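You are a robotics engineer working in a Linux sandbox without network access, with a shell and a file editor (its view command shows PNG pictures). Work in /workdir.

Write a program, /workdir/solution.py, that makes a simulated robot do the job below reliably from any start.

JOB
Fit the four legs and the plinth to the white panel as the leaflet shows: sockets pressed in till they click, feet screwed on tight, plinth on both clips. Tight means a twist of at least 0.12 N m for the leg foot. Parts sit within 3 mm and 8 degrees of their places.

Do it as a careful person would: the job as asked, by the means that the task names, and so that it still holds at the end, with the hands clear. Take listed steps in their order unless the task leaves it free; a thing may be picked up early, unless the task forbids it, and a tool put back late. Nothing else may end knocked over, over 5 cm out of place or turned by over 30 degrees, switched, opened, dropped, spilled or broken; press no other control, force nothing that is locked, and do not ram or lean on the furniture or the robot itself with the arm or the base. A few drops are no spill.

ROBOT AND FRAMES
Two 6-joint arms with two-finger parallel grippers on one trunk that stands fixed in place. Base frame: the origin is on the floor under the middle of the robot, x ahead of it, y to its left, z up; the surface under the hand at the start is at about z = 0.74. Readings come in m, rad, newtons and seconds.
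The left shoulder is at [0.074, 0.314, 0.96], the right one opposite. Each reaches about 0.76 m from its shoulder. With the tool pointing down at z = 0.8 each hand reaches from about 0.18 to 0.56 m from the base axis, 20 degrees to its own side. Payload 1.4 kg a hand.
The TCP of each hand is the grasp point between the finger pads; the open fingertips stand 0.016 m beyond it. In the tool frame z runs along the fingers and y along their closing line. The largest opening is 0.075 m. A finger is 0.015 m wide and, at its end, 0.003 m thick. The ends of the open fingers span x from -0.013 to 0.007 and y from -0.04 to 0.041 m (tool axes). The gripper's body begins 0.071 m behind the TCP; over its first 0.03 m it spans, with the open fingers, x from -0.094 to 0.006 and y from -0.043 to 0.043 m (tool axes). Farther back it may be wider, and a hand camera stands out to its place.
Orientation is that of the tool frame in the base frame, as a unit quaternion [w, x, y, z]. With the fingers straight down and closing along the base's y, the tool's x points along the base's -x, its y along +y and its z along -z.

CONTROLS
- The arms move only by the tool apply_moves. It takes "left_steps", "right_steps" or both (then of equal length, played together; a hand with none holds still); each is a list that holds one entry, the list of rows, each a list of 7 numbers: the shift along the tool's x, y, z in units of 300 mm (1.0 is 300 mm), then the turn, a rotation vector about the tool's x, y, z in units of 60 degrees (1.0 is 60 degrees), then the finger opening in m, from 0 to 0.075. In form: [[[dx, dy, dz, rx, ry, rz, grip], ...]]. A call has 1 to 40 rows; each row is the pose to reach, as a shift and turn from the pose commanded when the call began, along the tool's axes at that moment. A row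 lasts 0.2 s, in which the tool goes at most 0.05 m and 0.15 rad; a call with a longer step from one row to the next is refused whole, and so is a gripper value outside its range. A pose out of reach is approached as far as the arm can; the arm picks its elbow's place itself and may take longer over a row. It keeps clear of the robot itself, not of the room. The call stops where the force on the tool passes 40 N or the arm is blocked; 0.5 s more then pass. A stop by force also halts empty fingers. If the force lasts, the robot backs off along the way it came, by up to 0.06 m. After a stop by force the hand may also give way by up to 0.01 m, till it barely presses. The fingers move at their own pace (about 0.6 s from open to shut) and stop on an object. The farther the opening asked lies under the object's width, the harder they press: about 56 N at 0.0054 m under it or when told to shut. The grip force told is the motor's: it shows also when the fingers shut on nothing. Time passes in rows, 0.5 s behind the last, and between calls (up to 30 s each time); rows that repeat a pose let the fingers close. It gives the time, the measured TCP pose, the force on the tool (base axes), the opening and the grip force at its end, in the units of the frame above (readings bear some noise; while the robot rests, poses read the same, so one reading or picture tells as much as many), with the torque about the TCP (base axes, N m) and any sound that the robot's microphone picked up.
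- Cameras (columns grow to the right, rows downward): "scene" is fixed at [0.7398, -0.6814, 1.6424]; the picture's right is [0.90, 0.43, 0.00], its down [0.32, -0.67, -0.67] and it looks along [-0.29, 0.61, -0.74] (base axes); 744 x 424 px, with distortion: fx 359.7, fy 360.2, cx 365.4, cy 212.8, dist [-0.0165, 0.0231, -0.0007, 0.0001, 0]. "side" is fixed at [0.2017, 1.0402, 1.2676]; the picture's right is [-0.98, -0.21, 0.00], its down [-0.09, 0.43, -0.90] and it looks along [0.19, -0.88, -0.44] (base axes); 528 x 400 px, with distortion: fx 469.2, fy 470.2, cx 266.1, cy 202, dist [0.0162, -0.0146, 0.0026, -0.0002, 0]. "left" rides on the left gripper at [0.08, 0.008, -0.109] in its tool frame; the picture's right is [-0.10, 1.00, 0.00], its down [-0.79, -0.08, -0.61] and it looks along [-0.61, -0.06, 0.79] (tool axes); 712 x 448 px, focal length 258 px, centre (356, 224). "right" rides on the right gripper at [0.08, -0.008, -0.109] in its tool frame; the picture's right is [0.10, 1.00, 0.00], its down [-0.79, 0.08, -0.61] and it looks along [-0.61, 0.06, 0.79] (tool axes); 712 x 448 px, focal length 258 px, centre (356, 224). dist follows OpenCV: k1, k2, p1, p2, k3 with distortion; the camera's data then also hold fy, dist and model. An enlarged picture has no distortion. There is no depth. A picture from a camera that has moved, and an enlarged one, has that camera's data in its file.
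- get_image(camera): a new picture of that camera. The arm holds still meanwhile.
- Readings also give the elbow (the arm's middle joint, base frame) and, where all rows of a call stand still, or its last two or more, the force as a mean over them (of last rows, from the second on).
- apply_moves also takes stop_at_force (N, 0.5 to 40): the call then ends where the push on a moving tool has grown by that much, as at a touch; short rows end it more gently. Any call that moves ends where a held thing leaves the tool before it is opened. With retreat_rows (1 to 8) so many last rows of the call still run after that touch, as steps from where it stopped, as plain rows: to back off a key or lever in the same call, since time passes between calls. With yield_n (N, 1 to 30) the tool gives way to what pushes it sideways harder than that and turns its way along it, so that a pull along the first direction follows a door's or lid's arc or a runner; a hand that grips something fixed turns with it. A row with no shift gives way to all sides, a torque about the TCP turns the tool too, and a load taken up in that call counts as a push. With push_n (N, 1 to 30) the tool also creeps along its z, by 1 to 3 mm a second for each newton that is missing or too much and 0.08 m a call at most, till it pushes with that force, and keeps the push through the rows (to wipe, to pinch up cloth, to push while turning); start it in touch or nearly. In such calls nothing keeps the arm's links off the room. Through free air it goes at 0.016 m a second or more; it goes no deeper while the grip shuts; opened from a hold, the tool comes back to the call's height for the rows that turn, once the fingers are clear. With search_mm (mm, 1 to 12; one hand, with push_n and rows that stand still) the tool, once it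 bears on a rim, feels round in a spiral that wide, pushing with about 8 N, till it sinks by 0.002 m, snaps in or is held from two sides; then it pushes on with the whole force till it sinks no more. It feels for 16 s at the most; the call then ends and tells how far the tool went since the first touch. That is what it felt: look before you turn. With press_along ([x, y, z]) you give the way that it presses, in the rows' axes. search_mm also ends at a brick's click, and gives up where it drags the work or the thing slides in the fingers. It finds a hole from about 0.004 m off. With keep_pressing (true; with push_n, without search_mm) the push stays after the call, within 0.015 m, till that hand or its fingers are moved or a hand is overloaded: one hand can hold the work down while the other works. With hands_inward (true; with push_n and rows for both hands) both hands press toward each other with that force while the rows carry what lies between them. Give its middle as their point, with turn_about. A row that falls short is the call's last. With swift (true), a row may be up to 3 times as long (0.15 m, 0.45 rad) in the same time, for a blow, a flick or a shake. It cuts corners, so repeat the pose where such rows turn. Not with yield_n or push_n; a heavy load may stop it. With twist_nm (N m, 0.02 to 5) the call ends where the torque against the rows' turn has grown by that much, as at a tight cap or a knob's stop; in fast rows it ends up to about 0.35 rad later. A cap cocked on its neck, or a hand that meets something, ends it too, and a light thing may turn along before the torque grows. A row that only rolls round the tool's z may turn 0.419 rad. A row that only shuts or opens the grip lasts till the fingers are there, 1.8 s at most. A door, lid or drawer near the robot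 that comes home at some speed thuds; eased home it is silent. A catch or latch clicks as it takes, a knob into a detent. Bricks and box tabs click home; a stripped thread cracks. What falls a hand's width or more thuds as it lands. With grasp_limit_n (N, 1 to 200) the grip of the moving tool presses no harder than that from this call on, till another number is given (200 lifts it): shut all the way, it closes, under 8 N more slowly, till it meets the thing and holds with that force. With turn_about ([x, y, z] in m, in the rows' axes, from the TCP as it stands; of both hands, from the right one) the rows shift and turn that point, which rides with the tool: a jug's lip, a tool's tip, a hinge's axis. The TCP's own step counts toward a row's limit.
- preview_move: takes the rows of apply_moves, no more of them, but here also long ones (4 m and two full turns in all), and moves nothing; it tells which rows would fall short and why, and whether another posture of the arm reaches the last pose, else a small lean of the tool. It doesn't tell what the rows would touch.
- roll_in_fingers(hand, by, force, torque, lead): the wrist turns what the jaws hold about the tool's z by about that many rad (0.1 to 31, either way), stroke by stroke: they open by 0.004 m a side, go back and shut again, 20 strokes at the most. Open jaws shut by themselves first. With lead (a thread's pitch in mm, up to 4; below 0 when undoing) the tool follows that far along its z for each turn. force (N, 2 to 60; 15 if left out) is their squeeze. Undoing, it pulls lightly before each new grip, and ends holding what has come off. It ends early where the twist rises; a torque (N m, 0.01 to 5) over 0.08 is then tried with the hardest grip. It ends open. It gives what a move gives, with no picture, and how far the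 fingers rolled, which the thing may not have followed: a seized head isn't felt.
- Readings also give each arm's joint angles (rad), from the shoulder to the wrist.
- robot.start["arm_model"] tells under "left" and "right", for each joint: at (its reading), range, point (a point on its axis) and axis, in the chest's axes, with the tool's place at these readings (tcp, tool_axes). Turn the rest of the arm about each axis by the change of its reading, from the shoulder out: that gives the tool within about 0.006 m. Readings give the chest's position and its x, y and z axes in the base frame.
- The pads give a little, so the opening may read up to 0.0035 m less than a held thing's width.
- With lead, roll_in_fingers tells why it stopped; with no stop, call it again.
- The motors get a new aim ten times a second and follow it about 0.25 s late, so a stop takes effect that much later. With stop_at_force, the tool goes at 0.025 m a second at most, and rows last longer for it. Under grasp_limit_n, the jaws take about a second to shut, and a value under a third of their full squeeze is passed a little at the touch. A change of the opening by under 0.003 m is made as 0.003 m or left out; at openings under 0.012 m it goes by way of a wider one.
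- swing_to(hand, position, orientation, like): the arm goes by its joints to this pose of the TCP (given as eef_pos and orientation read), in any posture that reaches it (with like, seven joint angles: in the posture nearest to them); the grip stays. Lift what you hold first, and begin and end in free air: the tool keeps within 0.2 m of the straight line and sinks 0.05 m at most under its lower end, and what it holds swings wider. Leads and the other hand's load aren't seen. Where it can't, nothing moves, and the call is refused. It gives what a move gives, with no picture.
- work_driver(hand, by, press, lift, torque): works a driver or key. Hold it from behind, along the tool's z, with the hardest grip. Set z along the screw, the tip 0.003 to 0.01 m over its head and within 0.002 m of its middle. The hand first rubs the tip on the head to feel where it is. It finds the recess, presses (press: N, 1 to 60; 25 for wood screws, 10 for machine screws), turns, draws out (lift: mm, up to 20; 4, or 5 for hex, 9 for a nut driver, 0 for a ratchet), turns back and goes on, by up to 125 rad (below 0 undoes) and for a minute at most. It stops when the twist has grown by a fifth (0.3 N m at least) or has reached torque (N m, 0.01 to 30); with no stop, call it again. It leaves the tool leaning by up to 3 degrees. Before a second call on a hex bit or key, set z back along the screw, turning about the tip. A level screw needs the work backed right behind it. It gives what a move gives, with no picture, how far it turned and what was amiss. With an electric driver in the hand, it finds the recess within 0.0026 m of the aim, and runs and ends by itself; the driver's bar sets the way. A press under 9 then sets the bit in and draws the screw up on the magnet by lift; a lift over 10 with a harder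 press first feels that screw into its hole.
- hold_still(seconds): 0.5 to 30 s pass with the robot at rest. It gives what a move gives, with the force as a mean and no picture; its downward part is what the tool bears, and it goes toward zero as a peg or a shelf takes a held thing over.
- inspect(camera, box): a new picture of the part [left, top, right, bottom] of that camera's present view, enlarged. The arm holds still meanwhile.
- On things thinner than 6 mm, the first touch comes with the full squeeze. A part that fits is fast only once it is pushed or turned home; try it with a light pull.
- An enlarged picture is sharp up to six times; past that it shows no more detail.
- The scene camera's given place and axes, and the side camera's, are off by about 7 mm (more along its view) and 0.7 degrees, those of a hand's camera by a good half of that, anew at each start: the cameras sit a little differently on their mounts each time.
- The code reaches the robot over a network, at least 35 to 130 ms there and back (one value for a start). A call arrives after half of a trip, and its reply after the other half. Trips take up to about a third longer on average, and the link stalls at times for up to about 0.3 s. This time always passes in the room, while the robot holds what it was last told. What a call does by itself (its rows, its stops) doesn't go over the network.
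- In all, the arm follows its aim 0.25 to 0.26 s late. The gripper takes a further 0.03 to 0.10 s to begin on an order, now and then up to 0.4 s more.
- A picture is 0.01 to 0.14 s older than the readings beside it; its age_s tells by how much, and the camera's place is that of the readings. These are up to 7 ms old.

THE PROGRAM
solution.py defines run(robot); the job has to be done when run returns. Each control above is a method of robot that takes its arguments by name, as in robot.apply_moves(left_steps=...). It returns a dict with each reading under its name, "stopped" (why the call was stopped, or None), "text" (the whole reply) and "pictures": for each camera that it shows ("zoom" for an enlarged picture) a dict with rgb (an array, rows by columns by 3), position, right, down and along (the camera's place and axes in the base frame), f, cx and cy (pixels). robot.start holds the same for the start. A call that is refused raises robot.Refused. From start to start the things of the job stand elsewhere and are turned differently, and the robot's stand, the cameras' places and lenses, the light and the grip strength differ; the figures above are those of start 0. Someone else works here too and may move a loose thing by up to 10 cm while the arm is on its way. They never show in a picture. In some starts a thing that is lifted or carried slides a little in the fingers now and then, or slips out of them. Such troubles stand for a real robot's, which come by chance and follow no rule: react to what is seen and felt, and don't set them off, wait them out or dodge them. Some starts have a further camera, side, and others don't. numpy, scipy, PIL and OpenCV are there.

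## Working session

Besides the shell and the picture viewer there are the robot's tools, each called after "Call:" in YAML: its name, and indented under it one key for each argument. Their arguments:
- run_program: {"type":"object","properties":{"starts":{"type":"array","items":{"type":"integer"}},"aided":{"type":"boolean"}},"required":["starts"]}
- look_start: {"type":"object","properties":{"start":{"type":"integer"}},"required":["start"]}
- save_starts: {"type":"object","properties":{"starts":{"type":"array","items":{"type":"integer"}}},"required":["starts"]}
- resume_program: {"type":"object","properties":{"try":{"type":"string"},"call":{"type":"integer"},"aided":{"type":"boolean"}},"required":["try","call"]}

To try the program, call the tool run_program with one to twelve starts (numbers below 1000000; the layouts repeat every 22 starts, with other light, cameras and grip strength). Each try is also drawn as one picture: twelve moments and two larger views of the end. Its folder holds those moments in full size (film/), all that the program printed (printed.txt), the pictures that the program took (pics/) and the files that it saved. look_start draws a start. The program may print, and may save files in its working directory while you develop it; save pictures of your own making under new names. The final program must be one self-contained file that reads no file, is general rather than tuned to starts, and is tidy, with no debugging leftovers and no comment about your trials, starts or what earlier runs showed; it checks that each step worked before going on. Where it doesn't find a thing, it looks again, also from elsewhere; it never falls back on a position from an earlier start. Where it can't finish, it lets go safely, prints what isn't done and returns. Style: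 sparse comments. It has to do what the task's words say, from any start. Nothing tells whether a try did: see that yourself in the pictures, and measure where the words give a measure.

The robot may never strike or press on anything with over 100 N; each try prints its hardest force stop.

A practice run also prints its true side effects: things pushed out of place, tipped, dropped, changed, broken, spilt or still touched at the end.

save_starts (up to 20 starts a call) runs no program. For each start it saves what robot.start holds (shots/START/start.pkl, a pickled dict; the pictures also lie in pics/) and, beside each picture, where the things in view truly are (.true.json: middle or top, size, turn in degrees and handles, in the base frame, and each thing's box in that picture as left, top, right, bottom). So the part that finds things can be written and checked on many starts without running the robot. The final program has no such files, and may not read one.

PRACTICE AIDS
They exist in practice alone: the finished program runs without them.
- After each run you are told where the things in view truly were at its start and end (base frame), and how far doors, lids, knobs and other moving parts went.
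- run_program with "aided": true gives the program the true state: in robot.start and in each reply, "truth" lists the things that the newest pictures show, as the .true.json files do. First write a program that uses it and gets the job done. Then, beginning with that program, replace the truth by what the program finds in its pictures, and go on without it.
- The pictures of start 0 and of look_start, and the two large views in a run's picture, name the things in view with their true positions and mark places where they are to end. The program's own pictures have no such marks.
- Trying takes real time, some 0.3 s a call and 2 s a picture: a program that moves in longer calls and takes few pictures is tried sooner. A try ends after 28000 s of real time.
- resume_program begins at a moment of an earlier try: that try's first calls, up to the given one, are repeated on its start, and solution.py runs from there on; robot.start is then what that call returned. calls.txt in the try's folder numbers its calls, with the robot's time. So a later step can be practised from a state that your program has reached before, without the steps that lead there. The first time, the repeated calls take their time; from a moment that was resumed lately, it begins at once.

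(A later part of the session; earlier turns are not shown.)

```bash
cd /workdir; cat dev/p8_job.py
```

```text
# ---------------------------------------------------------------- the table

PANEL_VIEWS = [(0, 18, 0.46), (45, 18, 0.4), (35, 40, 0.4), (0, 45, 0.47), (-35, 40, 0.4), (-50, 18, 0.4),
               (-80, 18, 0.36), (0, 10, 0.34), (80, 18, 0.36)]
TABLE_VIEWS = [(0.56, 0.1, 0), (0.34, 0.2, -20), (0.58, 0.28, 25), (0.3, 0.36, 0), (0.58, 0.42, -25),
               (0.3, 0.54, 20), (0.5, 0.56, 25), (0.42, 0.64, -20)]
COUNTS = {"socket": 4, "tube": 4, "clip": 2, "foot": 4, "plinth": 1}
SOCKET_LOW = -9.5
TUBE_LOW = SOCKET_LOW + SOCKET_FLOOR
# For each part: what it goes onto, its height over the panel when home, how far it slides there (mm).
SEATS = {"socket": ("panel", SOCKET_LOW, -SOCKET_LOW),
         "tube": ("socket", TUBE_LOW, SOCKET_TOP - SOCKET_FLOOR),
         "clip": ("tube", SOCKET_LOW + SOCKET_TOP, TUBE_TOP + SOCKET_FLOOR - SOCKET_TOP),
         "foot": ("tube", TUBE_LOW + TUBE_TOP - STEM, STEM)}
THREAD, PLINTH_BACK = 0.012, 0.1006
LYING = {"socket": 103, "tube": 90, "foot": 61}


class Bench:
    """What is known of the table, and the ways to move over it."""

    def __init__(self, robot):
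        self.arms = [Arm(robot, "left"), Arm(robot, "right")]
        self.panel, self.table, self.things = None, None, []
        self.legs = {hole: {} for hole in HOLES}
        self.surveys, self.tried, self.failed = 0, [], []

    def other(self, arm):
        return self.arms[arm is self.arms[0]]

    def home(self, kind, hole=None, over=0.0):
        place = PLINTH_BACK * X if kind == "plinth" else np.r_[hole, SEATS[kind][1]] * MM
        return self.panel.T @ pose(place + over * Z)

    def bodies(self, *but):
        return [body for body in self.things if body not in but]

    def near(self, body):
        return [other for other in self.bodies(body) if other.kind not in ("rest", "leaflet", "unseen")
                and norm(other.middle - body.middle) < other.radius + body.radius + 0.17]

    def fitted(self):
        return [body for body in self.things if body.fitted]

    def wanted(self, kind):
        return COUNTS[kind] - sum(body.kind == kind for body in self.fitted())

    def loose(self, kind):
        parts = [body for body in self.things if body.kind == kind and not body.fitted]
        return sorted(parts, key=lambda part: -part.found)[:self.wanted(kind)]

    def around(self, arm, *but):
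        other = self.other(arm)
        return self.bodies(arm.held, *but) + FIXTURES + as_obstacle(other, other.q, other.width)

    def travel(self, arm, q, grip=None):
        arm.take_aim()
        arm.follow(route(arm, q, self.around(arm)), 0.7 if arm.held else 1.0, grip)

    def park(self, arm):
        q = np.array([arm.sign * 0.75, -0.45, 0.25, -0.45, 0, 0])
        if abs(arm.q - q).max() > 0.1:
            self.travel(arm, q)

    # Looking.

    def view(self, arm, target, aside, tilt, distance, *bodies):
        """A picture of the target, enlarged round the bodies if some are given; None if the arm can't get there."""
        q = lookout(arm, target, aside, tilt, distance, self.around(arm))
        if q is None:
            return None
        self.travel(arm, q, WIDEST)
        return self.close_up(arm, *bodies) if bodies else arm.look()

    def close_up(self, arm, *bodies):
        points = np.vstack([apply(body.T, body.points) for body in bodies])
        return arm.look(np.vstack([points + 0.012 * way for way in (X, -X, Y, -Y)]))

    def calibrate(self, arm):
        """Learns the arm's reading errors from views of the bare panel; gives those views."""
        views, movable, arm.sightings = [], self.panel is None, []
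        for aside, tilt, distance in PANEL_VIEWS * 2:
            target = np.array([0.44, 0, PANEL_TOP]) if self.panel is None else self.panel.T[:3, 3]
            view = self.view(arm, target, aside, tilt, distance)
            if view is None:
                continue
            known = len(arm.sightings)
            if not (known and sight_panel(arm, view, self.panel.T, known < 4)
                    or sight_panel(arm, view, spot_panel(view), True)):
                continue
            if self.panel is None:
                found = view.T @ arm.sightings[0][1]
                self.panel = Body("panel", pose([*found[:2, 3], PANEL_TOP], turn(Z * turn_of(found)[2])))
            arm.calibrate(self.panel, movable)
            views.append(view)
            if len(views) == len(PANEL_VIEWS):
                break
        if len(views) < 5:
            raise Trouble("the panel is not to be seen")
        for view in views:
            T = arm.truly(view.q)
            view.T, view.hidden = T @ arm.true_mount(), arm.own_bodies(T)
        return views

    def look_round(self):
        """Views of the whole table from both hands, from other angles each time."""
        views, swing = [], (1, -1, 0.3)[self.surveys % 3]
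        for arm in self.arms:
            self.park(self.other(arm))
            if self.table is None:
                views += self.calibrate(arm)
            else:
                views += [self.view(arm, self.panel.T[:3, 3], aside, 18, 0.42) for aside in (-35, 35)]
            views += [self.view(arm, np.array([x, arm.sign * y, TABLE]), arm.sign * aside * swing, 10, 0.42)
                      for x, y, aside in TABLE_VIEWS]
        self.park(self.arms[1])
        self.surveys += 1
        if self.table is None:
            self.table = self.panel.T.copy()
        return [view for view in views if view]

    def shift_panel(self, T):
        """Takes note that the panel, with all that is fitted to it, lies at T."""
        change = pose([*T[:2, 3], PANEL_TOP], turn(Z * turn_of(T)[2])) @ inv(self.panel.T)
        for body in self.fitted() + [self.panel]:
            body.T = change @ body.T

    def find_panel(self, views):
        """Finds the panel again in views of it."""
        fits = [(0.38, None)]
        for view in [None] + views[:3]:
            seen = Body("panel", self.panel.T if view is None else spot_panel(view))
            for reaches in ((25, 18, 12, 8), (8, 5, 3, 2, 1.5)):
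                legs = [Body(part.kind, seen.T @ inv(self.panel.T) @ part.T) for part in self.fitted()]
                found, count, _ = refine(seen, views, [20, 20, 1, 0.3, 0.3, 5], legs + self.loose("plinth"), reaches, 1.0, 7 * MM)
            log("panel", "%.2f" % found, count, (gap(self.panel.T, seen.T) * 1e3).round(1))
            fits.append((found * (count > 60), seen.T))
            if fits[-1][0] > 0.6:
                break
        T = max(fits, key=lambda fit: fit[0])[1]
        if T is None:
            raise Trouble("the panel is not to be seen")
        self.shift_panel(T)

    def on_table(self, body):
        x, y, z = apply(inv(self.table), body.middle)
        return -0.22 < x < 0.4 and abs(y) < 0.635

    def take_stock(self):
        """Finds all that stands on the table."""
        self.things = self.bodies(UNSEEN) + [UNSEEN]
        views = []
        for _ in range(2):
            views += self.look_round()
            survey = Survey(views)
            if self.surveys > 1:
                self.find_panel([views[i] for i in survey.best_for(self.panel)])
                self.check_legs(survey)
            fixed, ground = self.fitted(), [self.panel]
            ground += [body for body in self.things if "block" in body.kind] or survey.blocks()
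            plinth = survey.plinth(ground[:1] + fixed) if self.wanted("plinth") else None
            boards = [plinth] if plinth else []
            boards += [body for body in self.things if body.kind == "rest"] or [Body("rest", body.T) for body in boards]
            parts = [part for part in survey.parts(ground, fixed + boards[:bool(plinth)]) if self.on_table(part)]
            self.things = ground + fixed + boards + parts + survey.leaflet(self.panel) + [UNSEEN]
            log("stock", [(p.kind, round(float(p.found), 2), p.middle.round(3).tolist(), round(lean(p.T) / DEG)) for p in parts], plinth and plinth.middle)
            if all(len(self.loose(kind)) == self.wanted(kind) for kind in COUNTS):
                break
        self.things.remove(UNSEEN)

    def seated(self, survey, kind, hole):
        """A part of this kind that the survey shows in its seat; None if there is none."""
        others = [body for body in self.fitted() if body is not self.legs[hole].get(kind)] + [self.panel]
        for over, heading in itertools.product((0, THREAD) if kind == "foot" else (0,), range(0, 360, 360 - 340 * (kind == "clip"))):
            home = self.home(kind, hole, over)
            part = Body(kind, home @ pose(R=turn(Z * heading * DEG)))
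            found = survey.fitted(part, others, [3, 3, 3, 3, 3, 10], (5, 3, 1.5))
            log("seated", kind, hole, heading, "%.2f" % found) if found > 0.3 or kind != "clip" else 0
            if found > 0.55 and norm(gap(home, part.T)[:3]) < 0.005 and lean(part.T) < 7 * DEG:
                return part
        return None

    def check_legs(self, survey):
        """Strikes off the fitted parts that are gone, and takes over those that have dropped into their seats."""
        for (hole, leg), (kind, (under, _, _)) in itertools.product(self.legs.items(), SEATS.items()):
            possible = (under == "panel" or under in leg) and (kind != "clip" or hole in FAR)
            if kind not in leg:
                if part := possible and self.seated(survey, kind, hole):
                    leg[kind], part.fitted = part, True
                    self.things.append(part)
            elif not possible or kind != "clip" and np.subtract(*survey.overlap(leg[kind], [self.panel])) < 0:
                log("gone", kind, hole)
                self.things.remove(leg.pop(kind))

    def relook(self, arm, part):
        """Fits the part to a close view of it from where the hand is."""
        seen, view = Body(part.kind, part.T), self.close_up(arm, part)
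        other = self.other(arm)
        view.hidden += as_obstacle(other, other.q, other.width)
        spreads = [4, 4, 1.5, 0.5, 0.5, 2] if part.fitted else [4, 4, 2, 4, 4, 5]
        found, count, _ = refine(seen, [view], hinged(seen, pose(seen.middle), spreads), self.near(part),
                                 (7, 5, 3, 1.5, 1), vague=FAINT * (part.kind in ("foot", "plinth")))
        log("relook", part.kind, "%.2f" % found, count, (gap(part.T, seen.T) * 1e3).round(1))
        show(view, [seen], self.near(part), "relook")
        if found < 0.4 or count < 25:
            raise Lost(f"the {part.kind} is not where it was")
        part.T = seen.T

    def sight_leg(self, arm, part):
        """Finds how the leg that the part belongs to leans in its socket, if the hand's camera shows it."""
        leg = next(leg for leg in self.legs.values() if part in leg.values())
        tube, parts = leg["tube"], [leg[kind] for kind in ("tube", "foot") if kind in leg]
        seen = Body("leg", tube.T, [solid.lifted(one.T[2, 3] - tube.T[2, 3]) for one in parts for solid in one.solids])
        view = self.close_up(arm, seen)
        others = [body for body in self.near(tube) if body not in parts]
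        found, count, _ = refine(seen, [view], hinged(seen, seen.T, [2.5, 2.5, 1.5, 2.5, 2.5, 0.1]), others,
                                 (12, 8, 5, 3, 1.5, 1), vague=FAINT)
        log("sight leg %.2f" % found, count, (gap(tube.T, seen.T) * 1e3).round(1))
        show(view, [Body("leg", seen.T, seen.solids)], others, "leg")
        if found > 0.45 and count > 25:
            for one in parts[::-1]:
                one.T = seen.T @ pose((one.T[2, 3] - tube.T[2, 3]) * Z, inv(tube.T)[:3, :3] @ one.T[:3, :3])

    def measure(self, arm, part, stands, spreads, guesses=()):
        """Fits the part to views from the hand, each of which is first set right by the panel and its sockets."""
        other, views = self.other(arm), []
        holes = [hole for hole in HOLES if self.legs[hole].get("socket", part) is not part]
        sockets = [self.legs[hole]["socket"] for hole in holes]
        frame = Body("panel", self.panel.T, SHAPES["panel"][:2] + [
            Round(SOCKET_LOW + low, SOCKET_LOW + high, radius, BLACK, at=hole) for hole in holes
            for low, high, radius in ((PEG, SOCKET_FLOOR, 27.9), (SOCKET_FLOOR, SOCKET_TOP, 21.45))])
        others = [body for body in self.near(self.panel) if body not in sockets + [part]]
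        nearby = [socket for socket in sockets if part.distance(socket.middle) < 0.06]
        for heading, tilt, distance in stands:
            aside = (turn_of(self.panel.T)[2] - bearing(arm, part.middle)) / DEG - arm.sign * heading
            whole = self.view(arm, part.middle, aside, tilt, distance)
            if whole is None:
                continue
            close, frame.T = self.close_up(arm, part, *nearby), self.panel.T
            for view in (whole, close):
                view.hidden += as_obstacle(other, other.q, other.width)
            found, count, _ = refine(frame, [whole, close], [3, 3, 2, 0.4, 0.4, 0.5], others + [part], (6, 4, 2.5, 1.5, 1))
            log("  anchor %.2f" % found, count, (gap(self.panel.T, frame.T) * 1e3).round(1))
            if found > 0.4 and count > 40:
                close.T = self.panel.T @ inv(frame.T) @ close.T
                views.append(close)
        others += sockets + [self.panel]
        reaches, fits = (14, 10, 7, 5, 3, 1.5, 1)[3 * (part.kind != "plinth"):], []
        for T in (part.T, *guesses):
            seen = Body(part.kind, T)
            found, count, _ = refine(seen, views, hinged(seen, T, spreads), others, reaches, 0.2, vague=FAINT * (part.kind == "plinth"))
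            fits.append((found, count, seen.T))
        found, count, seen.T = max(fits, key=lambda fit: fit[0] * fit[1])
        log("measure", part.kind, "%.2f" % found, count, (gap(part.T, seen.T) * 1e3).round(1), "first %.2f %d" % fits[0][:2])
        for view in views: show(view, [seen, frame.__class__("panel", self.panel.T, frame.solids)], [body for body in others if body not in sockets + [self.panel]], "measure")
        if found < 0.4 or count < 25:
            raise Trouble(f"the {part.kind} is not to be seen")
        part.T = seen.T

    # Planning.

    def doubts(self, arm, tools):
        """What to take off the ratings of tool poses like those that have failed."""
        return 0.8 * sum((norm(tools[..., :3, 3] - T[:3, 3]) < 0.03) & ((tools[..., :3, :3] * T[:3, :3]).sum((-2, -1)) > 2.9)
                         for culprit, T in self.failed if culprit is arm)

    def options(self, kind, T, rises, *but, reserve=0.0):
        """Ratings by arm, grasp and heading for a part at T."""
        tools, widths = grasps(kind)
        return np.array([ratings(arm, T @ tools, widths, self.bodies(*but) + FIXTURES, rises, reserve)
                         - self.doubts(arm, T @ tools) for arm in self.arms])

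    def grounded(self, part):
        """The part's pose, raised if it was measured to reach into the table or the panel."""
        floor = PANEL_TOP if self.panel.distance(np.r_[part.middle[:2], PANEL_TOP - 0.009]) < 0 else TABLE
        return nudged(part.T, np.clip(floor - apply(part.T, part.points)[:, 2].min(), 0, 0.006) * Z)

    def spots(self, part):
        """A few free places to set the part down: between the arms, and near to each."""
        local = square_grid(np.arange(-0.155, 0.16, 0.02), np.arange(-0.54, 0.55, 0.02)).reshape(-1, 3)
        need = 0.035 if lean(part.T) < 0.8 else part.radius + 0.01
        out = (abs(local[:, :2]) - [0.135, 0.15]).max(1)
        holes = norm(local[:, None, :2] - np.array(HOLES) * MM).min(1)
        points = apply(self.panel.T, local - np.outer(out > 0, Z) * (PANEL_TOP - TABLE))
        room = np.min([body.distance(points + 0.01 * Z) for body in self.bodies(part, self.panel)], 0)
        free = (abs(out) > need - 0.008) & (holes > 0.035) & (room > need + 0.012)
        free &= apply(inv(self.table), points)[:, 0] - need > -0.195
        points, cramped = points[free], np.maximum(0.1 - room[free], 0)
        reach = np.array([norm((points - arm.base)[:, :2]) for arm in self.arms])
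        chosen = []
        for cost, most in ((reach.max(0), 5), (abs(reach[0] - 0.37), 2), (abs(reach[1] - 0.37), 2)):
            cost = cost + 1.5 * cramped + 0.1 * norm(points - part.middle)
            for _ in range(most):
                apart = np.all([norm(points - spot) > 0.05 for spot in chosen + [Z * 9]], 0)
                if apart.any():
                    chosen.append(points[apart][cost[apart].argmin()])
        return chosen

    def stopovers(self, part):
        """Poses in which the part can be left to be gripped anew."""
        poses = [resting(part.kind, 0, heading * DEG) for heading in range(0, 360, 30 if part.kind == "clip" else 360)]
        if lean(part.T) > 0.8 and part.kind != "clip":
            poses += [resting(part.kind, LYING[part.kind] * DEG, heading * DEG) for heading in range(0, 360, 45)]
        return [nudged(T, spot) for spot in self.spots(part) for T in poses]

    def plan(self, kind, end):
        """The part to take, the arm, the grasp and its width, and where to set the part down first (None if nowhere)."""
        parts = self.loose(kind)
        if not parts:
            raise Lost(f"no {kind} is to be seen")
        for leeway in (0, 0.005):
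            starts = [self.options(kind, nudged(self.grounded(part), leeway * Z), (0.035,), part) for part in parts]
            if np.isfinite(np.max(starts)):
                break
        best = (-np.inf,)

        def consider(part, start, target, value, stop):
            nonlocal best
            both = np.minimum(start.max(2), target) + 0.1 * (start.max(2) + target)
            side, k = np.unravel_index(both.argmax(), both.shape)
            if value(both.max()) > best[0]:
                best = value(both.max()), part, self.arms[side], k, start[side, k].argmax(), stop

        for part, start in zip(parts, starts):
            consider(part, start, end, lambda first: first, None)
        if best[0] < 2.3:
            part, start = max(zip(parts, starts), key=lambda pair: pair[1].max() - lean(pair[0].T))
            stops = self.stopovers(part)
            mids = np.array([self.options(kind, T, (0.035,), part).max(2) for T in stops])
            last = np.minimum(mids, end).max((1, 2))
            onward = np.maximum(last, [np.minimum(np.minimum(mids, mid).max((1, 2)), last).max() - 1 for mid in mids])
            for T, mid, rest in zip(stops, mids, onward):
                consider(part, start, mid, lambda first: min(first, 1.2 * rest) + 0.1 * first - 1.5, T)
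        if not np.isfinite(best[0]):
            raise Trouble(f"no {kind} can be brought to its place")
        _, part, arm, k, heading, stop = best
        log("plan", kind, "value %.2f" % best[0], arm.side, part.middle, "lean %.0f" % (lean(part.T) / DEG), "tilt %.0f" % (np.arccos(-grasps(kind)[0][k, 0, 2, 2]) / DEG), None if stop is None else stop[:3, 3])
        return part, arm, grasps(kind)[0][k, heading], grasps(kind)[1][k], stop

    def turned(self, arm, poses, rises, span=0):
        """That one of the poses of the held part which suits the arm best, turned about its axis if it is round."""
        headings = range(0, 360, 360 if arm.held.kind in ("clip", "plinth") else 10)
        poses = np.array([[T @ pose(R=turn(Z * heading * DEG)) for heading in headings] for T in poses])
        for leeway in (0, 0.005, 0.012):
            tools = backed(poses @ inv(arm.hold), 0, leeway)
            rating = ratings(arm, tools, arm.span, self.bodies(arm.held) + FIXTURES, rises)
            rating = ndimage.minimum_filter1d(rating, 2 * span + 1, mode="wrap")
            if rating.size == 1 or np.isfinite(rating.max()):
                return poses[np.unravel_index(rating.argmax(), rating.shape)]
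        raise Trouble(f"the {arm.held.kind} can't be brought there as it is held")

    # Taking and setting down.

    def opening(self, arm, part, T, width, approach):
        """The widest opening for the way to this grasp that leaves the fingers enough room."""
        q = arm.joints(np.array([backed(T, *way) for way in ((0, 0), *approach)]))
        openings = np.minimum(width + AJAR + np.array([0.014, 0.007, 0]), WIDEST)
        room = np.array([clearance(*arm_cloud(arm, q, opening), self.around(arm, part), 0.011).min() for opening in openings])
        return openings[(room > room[-1] - 0.5 * MM).argmax()]

    def take(self, arm, part, tool, width, approach=APPROACH, limit=FULL_GRIP):
        """Takes hold of the part with the tool at this pose in the part's frame."""
        T = part.T @ tool
        self.tried = [(arm, T)]
        self.travel(arm, arm.joints(backed(T, *approach[1])), self.opening(arm, part, T, width, approach))
        if not part.fitted:
            self.relook(arm, part)
        elif part.kind in ("tube", "foot"):
            self.sight_leg(arm, part)
        else:
            with contextlib.suppress(Lost):
                self.relook(arm, part)
        T, arm.span, arm.way_out = part.T @ tool, width, approach
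        arm.glide(backed(T, *approach[0]), 0.5)
        arm.correct(backed(T, *approach[0]), [0.007, 0.003, 0.007])
        arm.glide(T, 0.25)
        if norm(gap(T, arm.T)[:3]) > 0.013:
            raise Trouble(f"the fingers don't get round the {part.kind}")
        arm.correct(T, [0.004, 0.003, 0.006], 2)
        log("grasp miss", (gap(T, arm.T) * 1e3).round(1), "open %.3f" % arm.width)
        arm.work_fingers(0.0, limit)
        log("  width", arm.width, width)
        if not -0.005 < arm.width - width < 0.003:
            raise Lost(f"the fingers missed the {part.kind}")
        arm.held, arm.hold = part, inv(tool)

    def check_hold(self, arm, *ahead):
        """Measures how the part lies in the fingers; gives the picture, which also shows the bodies ahead."""
        part, hand = arm.held, arm.T
        if arm.width < arm.span - 0.012:
            arm.held = None
            raise Slipped(f"the {part.kind} slipped out of the fingers")
        part.T = held = hand @ arm.hold
        down = hand[2, 1] * hand[:3, 1] - Z
        slides = [nudged(held, drop * down) for drop in np.arange(0, GRIPS[part.kind][3] + 1, 8) * MM]
        view = self.close_up(arm, part, Body(part.kind, slides[-1]), *ahead)
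        others, vague = self.near(part), SHADED if part.kind == "clip" else FAINT
        rough, fine = ([6, 2, 6, 2, 10, 3], (6, 3)), ([3, 1, 3, 2, 4, 3], (2, 1, 0.6, 0.5))
        fits = [(-15, held)]
        for k, change in enumerate(np.random.default_rng(0).normal(size=(48, 6)) * [4 * MM, 0, 4 * MM, 0.035, 0.1, 0.05]):
            change = change * np.repeat([k > 0, k % 2], 3)
            part.T = hand @ pose(change[:3], turn(change[3:])) @ inv(hand) @ slides[k // 4 % len(slides) * (k % 4 > 1)]
            for spreads, reaches in (rough, fine)[k % 3 == 2:]:
                refine(part, [view], hinged(part, hand, spreads), others, reaches, step=1.5 * MM, vague=vague)
            fits.append((support(part, view, others, vague) - norm(gap(held, part.T) * np.repeat([500, 80], 3)), part.T))
        score, part.T = max(fits, key=lambda fit: fit[0])
        log("hold", "%.0f %.0f" % (fits[1][0], score), (gap(held, part.T) * 1e3).round(1))
        arm.hold = inv(hand) @ part.T
        show(view, [part], self.near(part), "hold", (hand, held))
        return view

    def let_go(self, arm):
        """Opens the fingers and draws the hand back the way it came."""
        if arm.held and not arm.held.fitted:
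            arm.held.T = arm.T @ arm.hold
        arm.held, arm.load = None, 0.0
        arm.work_fingers(min(max(arm.span, arm.width - 0.01) + AJAR, WIDEST))
        T, stations, arm.way_out = arm.T, arm.way_out, ()
        for station, speed in zip(stations, (0.3, 0.5)):
            if slack(arm.joints(backed(T, *station))) > -0.05:
                arm.glide(backed(T, *station), speed)

    def set_down(self, arm, *poses):
        part, T = arm.held, self.turned(arm, poses, (0.035,))
        self.travel(arm, arm.joints(nudged(T, 0.035 * Z) @ inv(arm.hold)))
        self.check_hold(arm)
        arm.glide(nudged(T, 0.006 * Z) @ inv(arm.hold), 0.3)
        arm.lower(T[2, 3] - 0.003)
        log("set down", (arm.tip - T[:3, 3]) * 1e3)
        self.let_go(arm)

    def fetch(self, kind, end):
        """Gets a part of this kind into a hand that can bring it to its place, by way of stopovers if need be."""
        for _ in range(5):
            part, arm, tool, width, stop = self.plan(kind, end)
            self.park(self.other(arm))
            self.take(arm, part, tool, width)
            arm.rise(0.035)
            self.check_hold(arm)
            if stop is None:
                return arm
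            self.set_down(arm, stop)
            self.relook(arm, part)
        raise Trouble(f"the {kind} can't be gripped as it has to be")
```

```bash
cd /workdir; cat dev/p4_arm.py dev/p7_grasp.py
```

```text
# ---------------------------------------------------------------- one arm

# For each joint: the lead that beats its friction, its play (rad), and the flex that the readings miss (rad per N m).
FRICTION = np.array([3, 13, 13, 8, 8, 7]) * 1e-3
PLAY = np.array([2.4, 1.2, 0.6, 0.3, 0.8, 0.7]) * 1e-3
FLEX = np.array([0, 1, 1.5, 6.5, 22, 0]) * 1e-3
# Spread of the other reading errors: joint zeros, shift of the tool, tilt of the shoulder, camera shift and turn.
READING_ERRORS = np.array([20, 20, 20, 60, 50, 50, 30, 30, 10, 6, 8, 4, 4, 4, 10, 10, 10]) * 1e-3
SHOULDER_TILT = -0.02
WIDEST, FULL_GRIP = 0.075, 200


def camera_pose(picture):
    axes = np.array([picture["right"], picture["down"], picture["along"]]).T
    return pose(picture["position"], Rotation.from_matrix(axes).as_matrix())


class Arm:
    """Moves one arm in true room coordinates and takes pictures with its camera."""

    def __init__(self, robot, side):
        self.robot, self.side, self.sign = robot, side, 1 if side == "left" else -1
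        self.base = np.array([0.06, 0.3 * self.sign, 0.96])
        self.errors, self.sightings = np.zeros(len(READING_ERRORS)), []
        self.q, self.way, self.aim, self.urge = None, np.zeros(6), None, np.zeros(6)
        self.lag = {1: FRICTION.copy(), -1: -FRICTION}
        self.held, self.hold, self.grip, self.limit = None, pose(), WIDEST, FULL_GRIP
        self.span, self.way_out, self.load, self.borne = 0.0, (), 0.0, np.zeros(6)
        self.note(robot.start)
        self.lens = robot.get_image(camera=side)["pictures"][side]
        camera, tool = camera_pose(self.lens), chain(self.base, self.q)[0]
        self.mount = pose([0.08, 0.008 * self.sign, -0.1095], (inv(tool) @ camera)[:3, :3])
        self.skew = (tool @ self.mount)[:3, 3] - camera[:3, 3]

    def note(self, reply):
        self.reply, self.width = reply, reply[self.side + "_gripper_width"]
        self.force, self.twist = np.array(reply[self.side + "_contact_force"]), reply[self.side + "_torque"][2]
        R = Rotation.from_quat(np.roll(reply[self.side + "_orientation"], -1)).as_matrix()
        q = np.delete(reply[self.side + "_joint angles"], 2) - np.array([0, 0, 1, 1, 1, 0]) * np.pi / 2
        self.arrive(q * [-self.sign, 1, 1, 1, self.sign, self.sign], pose(reply[self.side + "_eef_pos"], R), 0.4, 0.8)

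    def arrive(self, q, T, q_spread, turn_spread):
        """Takes note of the joint angles that best agree with q and the tool pose T (spreads in mrad)."""
        tool, places, axes = chain(self.base, q)
        weights = q_spread / np.repeat([0.1, turn_spread], 3)
        J = weights[:, None] * jacobian(tool, places, axes)
        q = q + np.linalg.solve(J.T @ J + np.eye(6), J.T @ (weights * gap(tool, T)))
        if self.q is not None:
            self.way = np.clip(self.way + (q - self.q) / PLAY, -1, 1)
        self.q = q

    # The true hand differs from the readings; a few pictures of the panel tell how.

    def shoulder(self, errors):
        return pose(self.base, turn([errors[9], errors[10] + SHOULDER_TILT, 0]))

    def misread(self, q, errors):
        """What the readings q miss: by zeros and flex, and by the shift of the tool, which grows as the elbow straightens."""
        frames = chain(0 * Z, q)
        J = jacobian(*frames)
        shift = np.broadcast_to(np.r_[errors[6:9], 0, 0, 0], q.shape)[..., None]
        shift = J.swapaxes(-1, -2) @ np.linalg.solve(J @ J.swapaxes(-1, -2) + 1e-4 * np.eye(6), shift)
        return errors[:6] + FLEX * own_weight(*frames), shift[..., 0]

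    def frames(self, q, errors=None):
        """The true tool poses, joint places and joint axes."""
        errors = self.errors if errors is None else errors
        (T, places, axes), shoulder = chain(0 * Z, q + sum(self.misread(q, errors))), self.shoulder(errors)
        return shoulder @ T, apply(shoulder, places), axes @ shoulder[:3, :3].T

    def truly(self, q, errors=None):
        return self.frames(q, errors)[0]

    def joints(self, T):
        """The readings at which the tool truly is at the poses T; NaN out of reach."""
        every = joints_for(0 * Z, inv(self.shoulder(self.errors)) @ T).reshape(-1, 6)
        near = slack(every) > -0.4
        q = goal = every[near]
        for _ in range(3):
            plain, shift = self.misread(q, self.errors)
            wanted, k = (goal - plain)[:, 2] - STRAIGHT, shift[:, 2] * (q[:, 2] - STRAIGHT)
            bend = (wanted + np.sqrt(np.maximum(wanted ** 2 - 4 * k, 0))) / 2
            q = goal - plain - shift + np.outer(shift[:, 2] - k / np.maximum(bend, 0.05), FOLDING)
        every[near], every[~near] = np.where((wanted ** 2 > 4 * k)[:, None], q, np.nan), np.nan
        return every.reshape(T.shape[:-2] + (6,))

    def bend(self, q):
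        """How far the elbow is from the end of the arm's true reach."""
        bend, shift = q[..., 2] - STRAIGHT, self.errors[6] * np.cos(q[..., 0]) + self.errors[7] * np.sin(q[..., 0])
        return bend - abs(shift) / 0.129 / np.maximum(bend, 0.05)

    def true_mount(self, errors=None):
        errors = self.errors if errors is None else errors
        return nudged(self.mount, errors[11:14], errors[14:17])

    @property
    def links(self):
        """The joint angles with the play of the gears and the flex under the load."""
        return self.q - PLAY * self.way - FLEX * self.borne / (FLEX + 1 / STIFFNESS)

    @property
    def T(self):
        return self.truly(self.links)

    def calibrate(self, panel, movable):
        """Fits the reading errors to the sightings of the panel, and its place too if it is movable."""
        q, seen, root = (np.array(v) for v in zip(*self.sightings))
        # Straight ahead of the shoulder and near the table, the tool's place is read about right.
        ahead = pose(self.base + [0.24, 0, -0.16], DOWN)
        q = np.vstack([q, joints_for(self.base, ahead)])

        def placed(x):
            return nudged(panel.T, x[-3:] * [1, 1, 0], Z * x[-1]) if movable else panel.T

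        def misses(x):
            errors = x[:-3] * READING_ERRORS
            T, P = self.truly(q, errors), placed(x)
            found = T[:-1] @ self.true_mount(errors) @ seen
            miss = np.c_[found[:, :3, 3] - P[:3, 3], turn_of(found[:, :3, :3] @ P[:3, :3].T)]
            miss = (root @ miss[..., None]).ravel()
            return np.r_[miss / (1 + miss ** 2 / 9) ** 0.25, x, (T[-1] - ahead)[:3, 3] / (2 * MM)]

        x = least_squares(misses, np.r_[self.errors / READING_ERRORS, 0, 0, 0], method="lm").x
        self.errors, panel.T = x[:-3] * READING_ERRORS, placed(x)

    # Pictures.

    def own_bodies(self, T):
        return [Body("hand", T, fingers(self.width, 1.5)), Body("hand", T, HOUSING)]

    def look(self, points=None):
        """A picture from the hand, enlarged round the points if some are given."""
        if points is None:
            picture = self.robot.get_image(camera=self.side)["pictures"][self.side]
        else:
            whole = View(self.lens, self.T @ self.true_mount())
            pixels = whole.project(points)[0]
            low, high = np.clip([pixels.min(0), pixels.max(0)], 0, whole.size)
            half = whole.size * np.clip(((high - low) / whole.size).max(), 1 / 6, 1) / 2
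            middle = np.clip((low + high) / 2, half, whole.size - half)
            frame = [int(round(v)) for v in (*(middle - half), *(middle + half))]
            picture = self.robot.inspect(camera=self.side, box=frame)["pictures"]["zoom"]
        self.arrive(self.q, nudged(camera_pose(picture), self.skew) @ inv(self.mount), 2, 0.2)
        view = View(picture, self.T @ self.true_mount(), self.own_bodies(self.T))
        view.q, view.width = self.links, self.width
        return view

    # Motion.

    def call(self, name, **arguments):
        try:
            self.note(getattr(self.robot, name)(**arguments))
        except self.robot.Refused as refusal:
            raise Refusal(f"{name} was refused: {refusal}") from None
        stopped = self.reply["stopped"] or ("fell short" if " short" in self.reply["text"] else "")
        if stopped:
            self.aim = None
        if "left the tool" in stopped:
            self.held, self.load, self.borne = None, 0.0, np.zeros(6)
            raise Slipped("a part slipped out of the fingers")
        return stopped

    def take_aim(self):
        """Commands an absolute pose, so that the rows that follow start from a known one."""
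        aim = self.q + self.borne if self.aim is None else self.aim
        T = chain(self.base, aim)[0]
        with contextlib.suppress(Refusal):
            self.call("swing_to", hand=self.side, position=T[:3, 3].tolist(), like=self.reply[self.side + "_joint angles"],
                      orientation=np.roll(Rotation.from_matrix(T[:3, :3]).as_quat(), 1).tolist())
        self.aim = aim

    def command(self, aims, grip=None, **options):
        """Sends one row for each set of joint angles; tells why the arm stopped early, if it did."""
        if self.aim is None:
            self.take_aim()
        self.grip = self.grip if grip is None else grip
        aims = np.array(aims)
        for step in np.diff([self.aim, *aims], axis=0):
            self.urge = np.where(abs(step) > 0.0005, np.sign(step), self.urge)
        while len(aims):
            steps = inv(chain(self.base, self.aim)[0]) @ chain(self.base, aims[:40])[0]
            turns = turn_of(steps)
            n = max(1, int(np.cumprod(norm(turns) < 1.5).sum()))
            rows = np.c_[steps[:n, :3, 3] / 0.3, turns[:n] / (60 * DEG), np.full(n, self.grip)]
            stopped = self.call("apply_moves", **{self.side + "_steps": [rows.tolist()]}, **options)
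            if stopped:
                return stopped
            self.aim, aims = aims[n - 1], aims[n:]
        return ""

    def paced(self, path, speed):
        """Rows along a path of joint angles that start and end gently."""
        path = np.array(path)
        dense = np.vstack([np.linspace(a, b, 12, endpoint=False) for a, b in zip(path, path[1:])] + [path[-1:]])
        T = chain(self.base, dense)[0]
        shifts = norm(np.diff(T[:, :3, 3], axis=0))
        turns = norm(turn_of(T[1:, :3, :3] @ T[:-1, :3, :3].transpose(0, 2, 1)))
        length = np.r_[0, np.cumsum(np.maximum(shifts / 0.042, turns / 0.125) / speed + 1e-9)]
        n = int(np.ceil(length[-1] + 0.8)) if length[-1] > 0.5 else 1
        strides = np.r_[0.6, np.ones(n - 2), 0.6] if n > 1 else np.ones(1)
        at = np.cumsum(strides) / strides.sum() * length[-1]
        return np.array([np.interp(at, length, joint) for joint in dense.T]).T

    def friction(self, way):
        """How far the command leads joints that move this way."""
        return np.where(way > 0, self.lag[1], self.lag[-1]) + 0.1 * abs(self.borne) * way

    def follow(self, path, speed=1.0, grip=None, push=None):
        """Leads the joints along a path, with the command far enough ahead to beat their friction.

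        With push, the tip pushes with that force on the way, and eases off at the end.
        """
        if self.aim is None:
            self.take_aim()
        start, stuck, way = self.q, self.links, self.way
        aims, lead = [self.aim], self.aim - stuck - PLAY * way - self.borne
        for q in self.paced([stuck, *path], speed * 0.9):
            moves = abs(q - stuck) > 0.002
            way, stuck = np.where(moves, np.sign(q - stuck), way), np.where(moves, q, stuck)
            lead = np.where(moves, self.friction(way), lead)
            aim = stuck + PLAY * way + lead
            aims.append(aim + self.strain(q, 0 * Z if push is None else push))
        self.borne = self.strain(stuck, 0 * Z)
        if push is not None:
            aims.append(aim + self.borne)
        self.send(aims[1:], grip)
        if not self.load and not (self.held and self.held.fitted):
            for sign, lag in self.lag.items():
                lag += ((way == sign) & (sign * (self.q - start) > 0.05)) * 0.2 * np.clip(
                    self.aim - self.q - lag, -0.008, 0.008)

    def split(self, aims):
        """Rows from the present command through the aims, short enough to be accepted."""
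        rows = []
        for a, b in zip([self.aim, *aims], aims):
            step = gap(*chain(self.base, [a, b])[0])
            rows += list(np.linspace(a, b, int(max(norm(step[:3]) / 0.047, norm(step[3:]) / 0.135)) + 2)[1:])
        return rows

    def send(self, aims, grip=None):
        if stopped := self.command(self.split(aims), grip):
            raise Trouble(f"the {self.side} arm was stopped: {stopped}")

    def line(self, T, start=None):
        """Joint angles along the straight way to T."""
        start = self.T if start is None else start
        n = int(norm(gap(start, T) * np.repeat([1, 0.2], 3)) / 0.02) + 1
        return self.joints(np.array([between(start, T, (i + 1) / n) for i in range(n)]))

    def glide(self, T, speed=0.5, push=None):
        path = self.line(T)
        if slack(path).min() < -0.06:
            raise Trouble("a pose is out of reach")
        self.follow(path, speed, push=push)

    def inch(self, step):
        """Moves the joints by small steps; for those that turn back, the command first crosses most of the friction."""
        if self.aim is None:
            self.take_aim()
        way = np.sign(step) * (abs(step) > 0.0012)
        across = np.where(way == self.urge, 0.05, 0.7) * (self.friction(way) - self.friction(-way))
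        self.send(np.linspace(self.aim, self.aim + step * abs(way) + across + PLAY * (way - self.way) * abs(way), 3)[1:])

    def correct(self, T, within, tries=3):
        """Takes out what friction has left of the way to T, till the miss along each of its axes is within bounds."""
        for _ in range(tries):
            miss, step = gap(self.T, T), self.joints(T) - self.links
            log("  correct", (miss * 1e3).round(1), (step * 1e3).round(1))
            if (abs(miss[:3] @ T[:3, :3]) < within).all() and norm(miss[3:]) < 8 * np.max(within) or not abs(step).max() < 0.15:
                break
            self.inch(step)

    def work_fingers(self, grip, limit=FULL_GRIP):
        if self.aim is None:
            self.take_aim()
        options, self.limit = {} if limit == self.limit else {"grasp_limit_n": limit}, limit
        self.command([self.aim] * 2, grip, **options)

    # Fine work with the end of the held part.

    @property
    def tip(self):
        return (self.T @ self.hold)[:3, 3]

    def rates(self, q=None):
        """How the tip shifts and turns with each joint."""
        T, places, axes = self.frames(self.q if q is None else q)
        return jacobian(T @ self.hold, places, axes)

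    def strain(self, q, force):
        """How far the command must lead each joint to carry the load and push with the force."""
        J = self.rates(q)[:3]
        return force @ J / STIFFNESS + self.load * J[2] * (FLEX + 1 / STIFFNESS)

    def weigh(self):
        """Corrects the load by how far the joints hang behind their command."""
        rate = self.rates()[2] / STIFFNESS
        behind = self.aim - self.q - self.friction(self.urge)
        self.load = np.clip(rate @ behind / (rate @ rate), 2, 10)
        self.borne = self.strain(self.q, 0 * Z)
        log("weigh %.2f" % self.load, ((behind - rate * self.load) * 1e3).round(1), self.urge)

    def unload(self):
        """Hands the load over to what the part stands on."""
        borne, self.load, self.borne = self.borne, 0.0, np.zeros(6)
        self.send(np.linspace(self.aim, self.aim - borne, 5)[1:])

    def trim(self, T, axes=()):
        """Turns the joints whose steps are the finest, till the shoulder alone would lower the tip onto T.

        The held part is also set straight about the given axes of T.
        """
        rows = block_diag(np.eye(3), 0.1 * T[:3, list(axes)].T)
        free = [1, 3, 4, 0, 5][:len(rows)]
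        for _ in range(7):
            J, miss, step = rows @ self.rates(), rows @ gap(self.T @ self.hold, T), np.zeros(6)
            left = miss - J[:, 1] * miss[2] / J[2, 1]
            log("trim", left * 1e3, miss[2] * 1e3)
            if norm(left) < (0.5 + 0.15 * len(axes)) * MM:
                break
            step[free] = np.linalg.solve(J[:, free], miss)
            self.inch(np.clip(step, -0.05, 0.05) * (np.arange(6) != 1))

    def lower(self, level, pushes=0):
        """Brings the tip to the level by the shoulder alone; each of the pushes adds about a newton if it stays short."""
        shoulder = np.eye(6)[1] / self.rates()[2, 1]
        self.follow([self.links + shoulder * (level - self.tip[2])], 0.2)
        for _ in range(pushes):
            if self.tip[2] > level + 0.003:
                self.inch(-0.003 * shoulder)

    def rise(self, by):
        """Lifts the tip straight up as far as the arm reaches well, and the rest of the way from the shoulder."""
        level, path = self.tip[2] + by, self.line(nudged(self.T, by * Z))
        good = np.cumprod((slack(path) > -0.06) & (self.bend(path) > 0.15)) > 0
        if good.any():
            self.follow(path[good], 0.2)
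        if not good.all():
            self.lower(level)

    def bear(self, T, force, rows=3):
        """Commands the held part to T, and so much farther that its tip pushes with the force; tells of a stop."""
        if self.aim is None:
            self.take_aim()
        goal = self.joints(T @ inv(self.hold))
        lead = self.strain(self.q, force)
        step = goal - self.links + lead - self.strain(self.q, 0 * Z)
        aim = goal + PLAY * self.way + lead + (abs(step) > 0.002) * self.friction(np.sign(step)) * [1, 1, 1, 0.5, 0.5, 0.5]
        if slack(aim) < -0.15:
            raise Trouble("the arm can't press there")
        self.borne = self.strain(self.q, 0 * Z)
        return self.command(self.split(np.linspace(self.aim, aim, rows + 1)[1:]))

    def ease(self):
        """Stops pushing."""
        if self.aim is not None:
            self.command(self.split(np.linspace(self.aim, self.links + PLAY * self.way + self.borne, 4)[1:]))

    def heard(self, sound):
        return any(line.startswith("heard") and sound in line for line in self.reply["text"].splitlines())


# ---------------------------------------------------------------- choosing grasps

# Width between the fingers, height of the pinch on the part, how far beyond the TCP the pinch lies,
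# and how far the part can slide without falling (mm).
GRIPS = {"socket": (43, 30, 5, 16), "tube": (34, 100, 0, 32), "foot": (51, 38, 3, 16), "clip": (42, 13, 9, 8),
         "plinth": (16, 131, 4, 16)}
FLAT = ("panel", "block", "high block", "robot")
AJAR = 0.018
# The last stations on the way to a grasp: back along the fingers, and up.
APPROACH, FROM_THE_SIDE = ((0.03, 0), (0.03, 0.05)), ((0.025, 0), (0.05, 0))


@functools.cache
def grasps(kind):
    """Tool poses in the part's frame, and widths. The poses in one row hold the part alike."""
    width, height, beyond, _ = GRIPS[kind]

    def row(tilt, headings, x=0.0, width=width, y=0.0, height=height, beyond=beyond):
        return np.array([pose(np.array([x, y, height]) * MM, pointing(heading * DEG, tilt * DEG))
                         @ pose(np.array([2, 0, -beyond]) * MM) for heading in headings]), width * MM

    if kind == "clip":
        rows = [row(tilt, [heading], *((6.75, 55.5) if abs(heading) == 90 else ()))
                for tilt in (-25, 0, 20, 35, 42, 50) for heading in range(-180, 180, 15)]
        rows += [row(tilt, [heading], 6.75, 55.5) for tilt in (-42, -50) for heading in (-90, 90)]
        rows += [row(-46, [heading]) for heading in (-180, -150, -135, -45, -30, 0, 30, 45, 135, 150)]
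        rows += [(pose(CLIP_TOP * MM * Z, turn(X * np.pi)) @ tools, width) for tools, width in rows]
    elif kind == "plinth":
        rows = [row(tilt, [90 * sign], 8, y=-back * sign) for sign in (1, -1)
                for tilt, back in ((0, 0), (20, 0), (33, 0), (40, 14), (45, 20), (52, 30), (60, 34))]
    else:
        rows = [row(tilt, range(0, 360, 10)) for tilt in [*range(-180, 180, 10), 15, 25, 35, 45, 55]]
    if kind == "tube":
        rows += [row(sign * tilt, range(0, 360, 10), height=height, beyond=8) for sign in (1, -1)
                 for height, tilts in ((108, range(40, 131, 10)), (63, range(60, 131, 15))) for tilt in tilts]
    points = np.vstack([solid.skin(4 * MM) for solid in SHAPES[kind]])
    rows = [(tools, width) for tools, width in rows
            if Body("hand", tools[0], fingers(width + 2 * MM) + HOUSING + CAMERA_ARM).distance(points).min() > 0]
    return tuple(np.array(v) for v in zip(*rows))


def round_grasps(places, beyond):
    """Tool poses round a part's axis, 10 degrees apart: one row for each tilt and height."""
    return np.array([[pose(height * MM * Z, pointing(heading * DEG, tilt * DEG)) @ pose(np.array([2, 0, -beyond]) * MM)
                      for heading in range(0, 360, 10)] for tilt, height in places])


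TUBE_HOLDS = round_grasps(itertools.product((-70, -62, -54, -46, -40, 70), (60, 72, 84)), 7)
FOOT_TURNS = round_grasps([(tilt, 38) for tilt in (0, 8, 16, 24, 32, 40, 48, 56, 64, 72)], 4)


def backed(T, back, up=0.0):
    """Tool poses drawn back along the fingers and raised."""
    T = T.copy()
    T[..., :3, 3] += up * Z - back * T[..., :3, 2]
    return T


def ratings(arm, tools, widths, bodies, rises=(), reserve=0.0, approach=APPROACH):
    """How well the arm can come to each tool pose with open fingers, and rise from it; -inf where it can't."""
    q = arm.joints(np.array([backed(tools, *way) for way in [(0, 0), *approach, *((0, up) for up in rises)]]))
    spare, bend = slack(q).min(0), arm.bend(q).min(0) - reserve
    rating = np.full(spare.shape, -np.inf)
    able = (spare > 0.03) & (tools[..., 2, 2] < -0.3) & (bend > 0.19 - 0.75 * reserve)
    if able.any():
        q = q[:, able]
        cloud = arm_cloud(arm, q.reshape(-1, 6), np.tile(np.broadcast_to(widths, len(tools))[able.nonzero()[0]] + AJAR, len(q)))
        flat, loose = (clearance(*cloud, [body for body in bodies if (body.kind in FLAT) == low], enough, low)
                       .reshape(len(q), -1).min(0) for low, enough in ((True, 0.005), (False, 0.013)))
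        ease = np.minimum(spare[able] / 0.25, 1) - np.arccos(-tools[able][:, 2, 2]) - abs(q[0, :, 4:]) @ [0.6, 0.15]
        ease -= 1.5 * np.maximum(0.4 - bend[able], 0) + 12 * np.maximum(0.19 - bend[able], 0)
        rating[able] = np.where((flat > MM) & (loose > 2 * MM), 150 * loose + 100 * flat + ease, -np.inf)
    return rating
```

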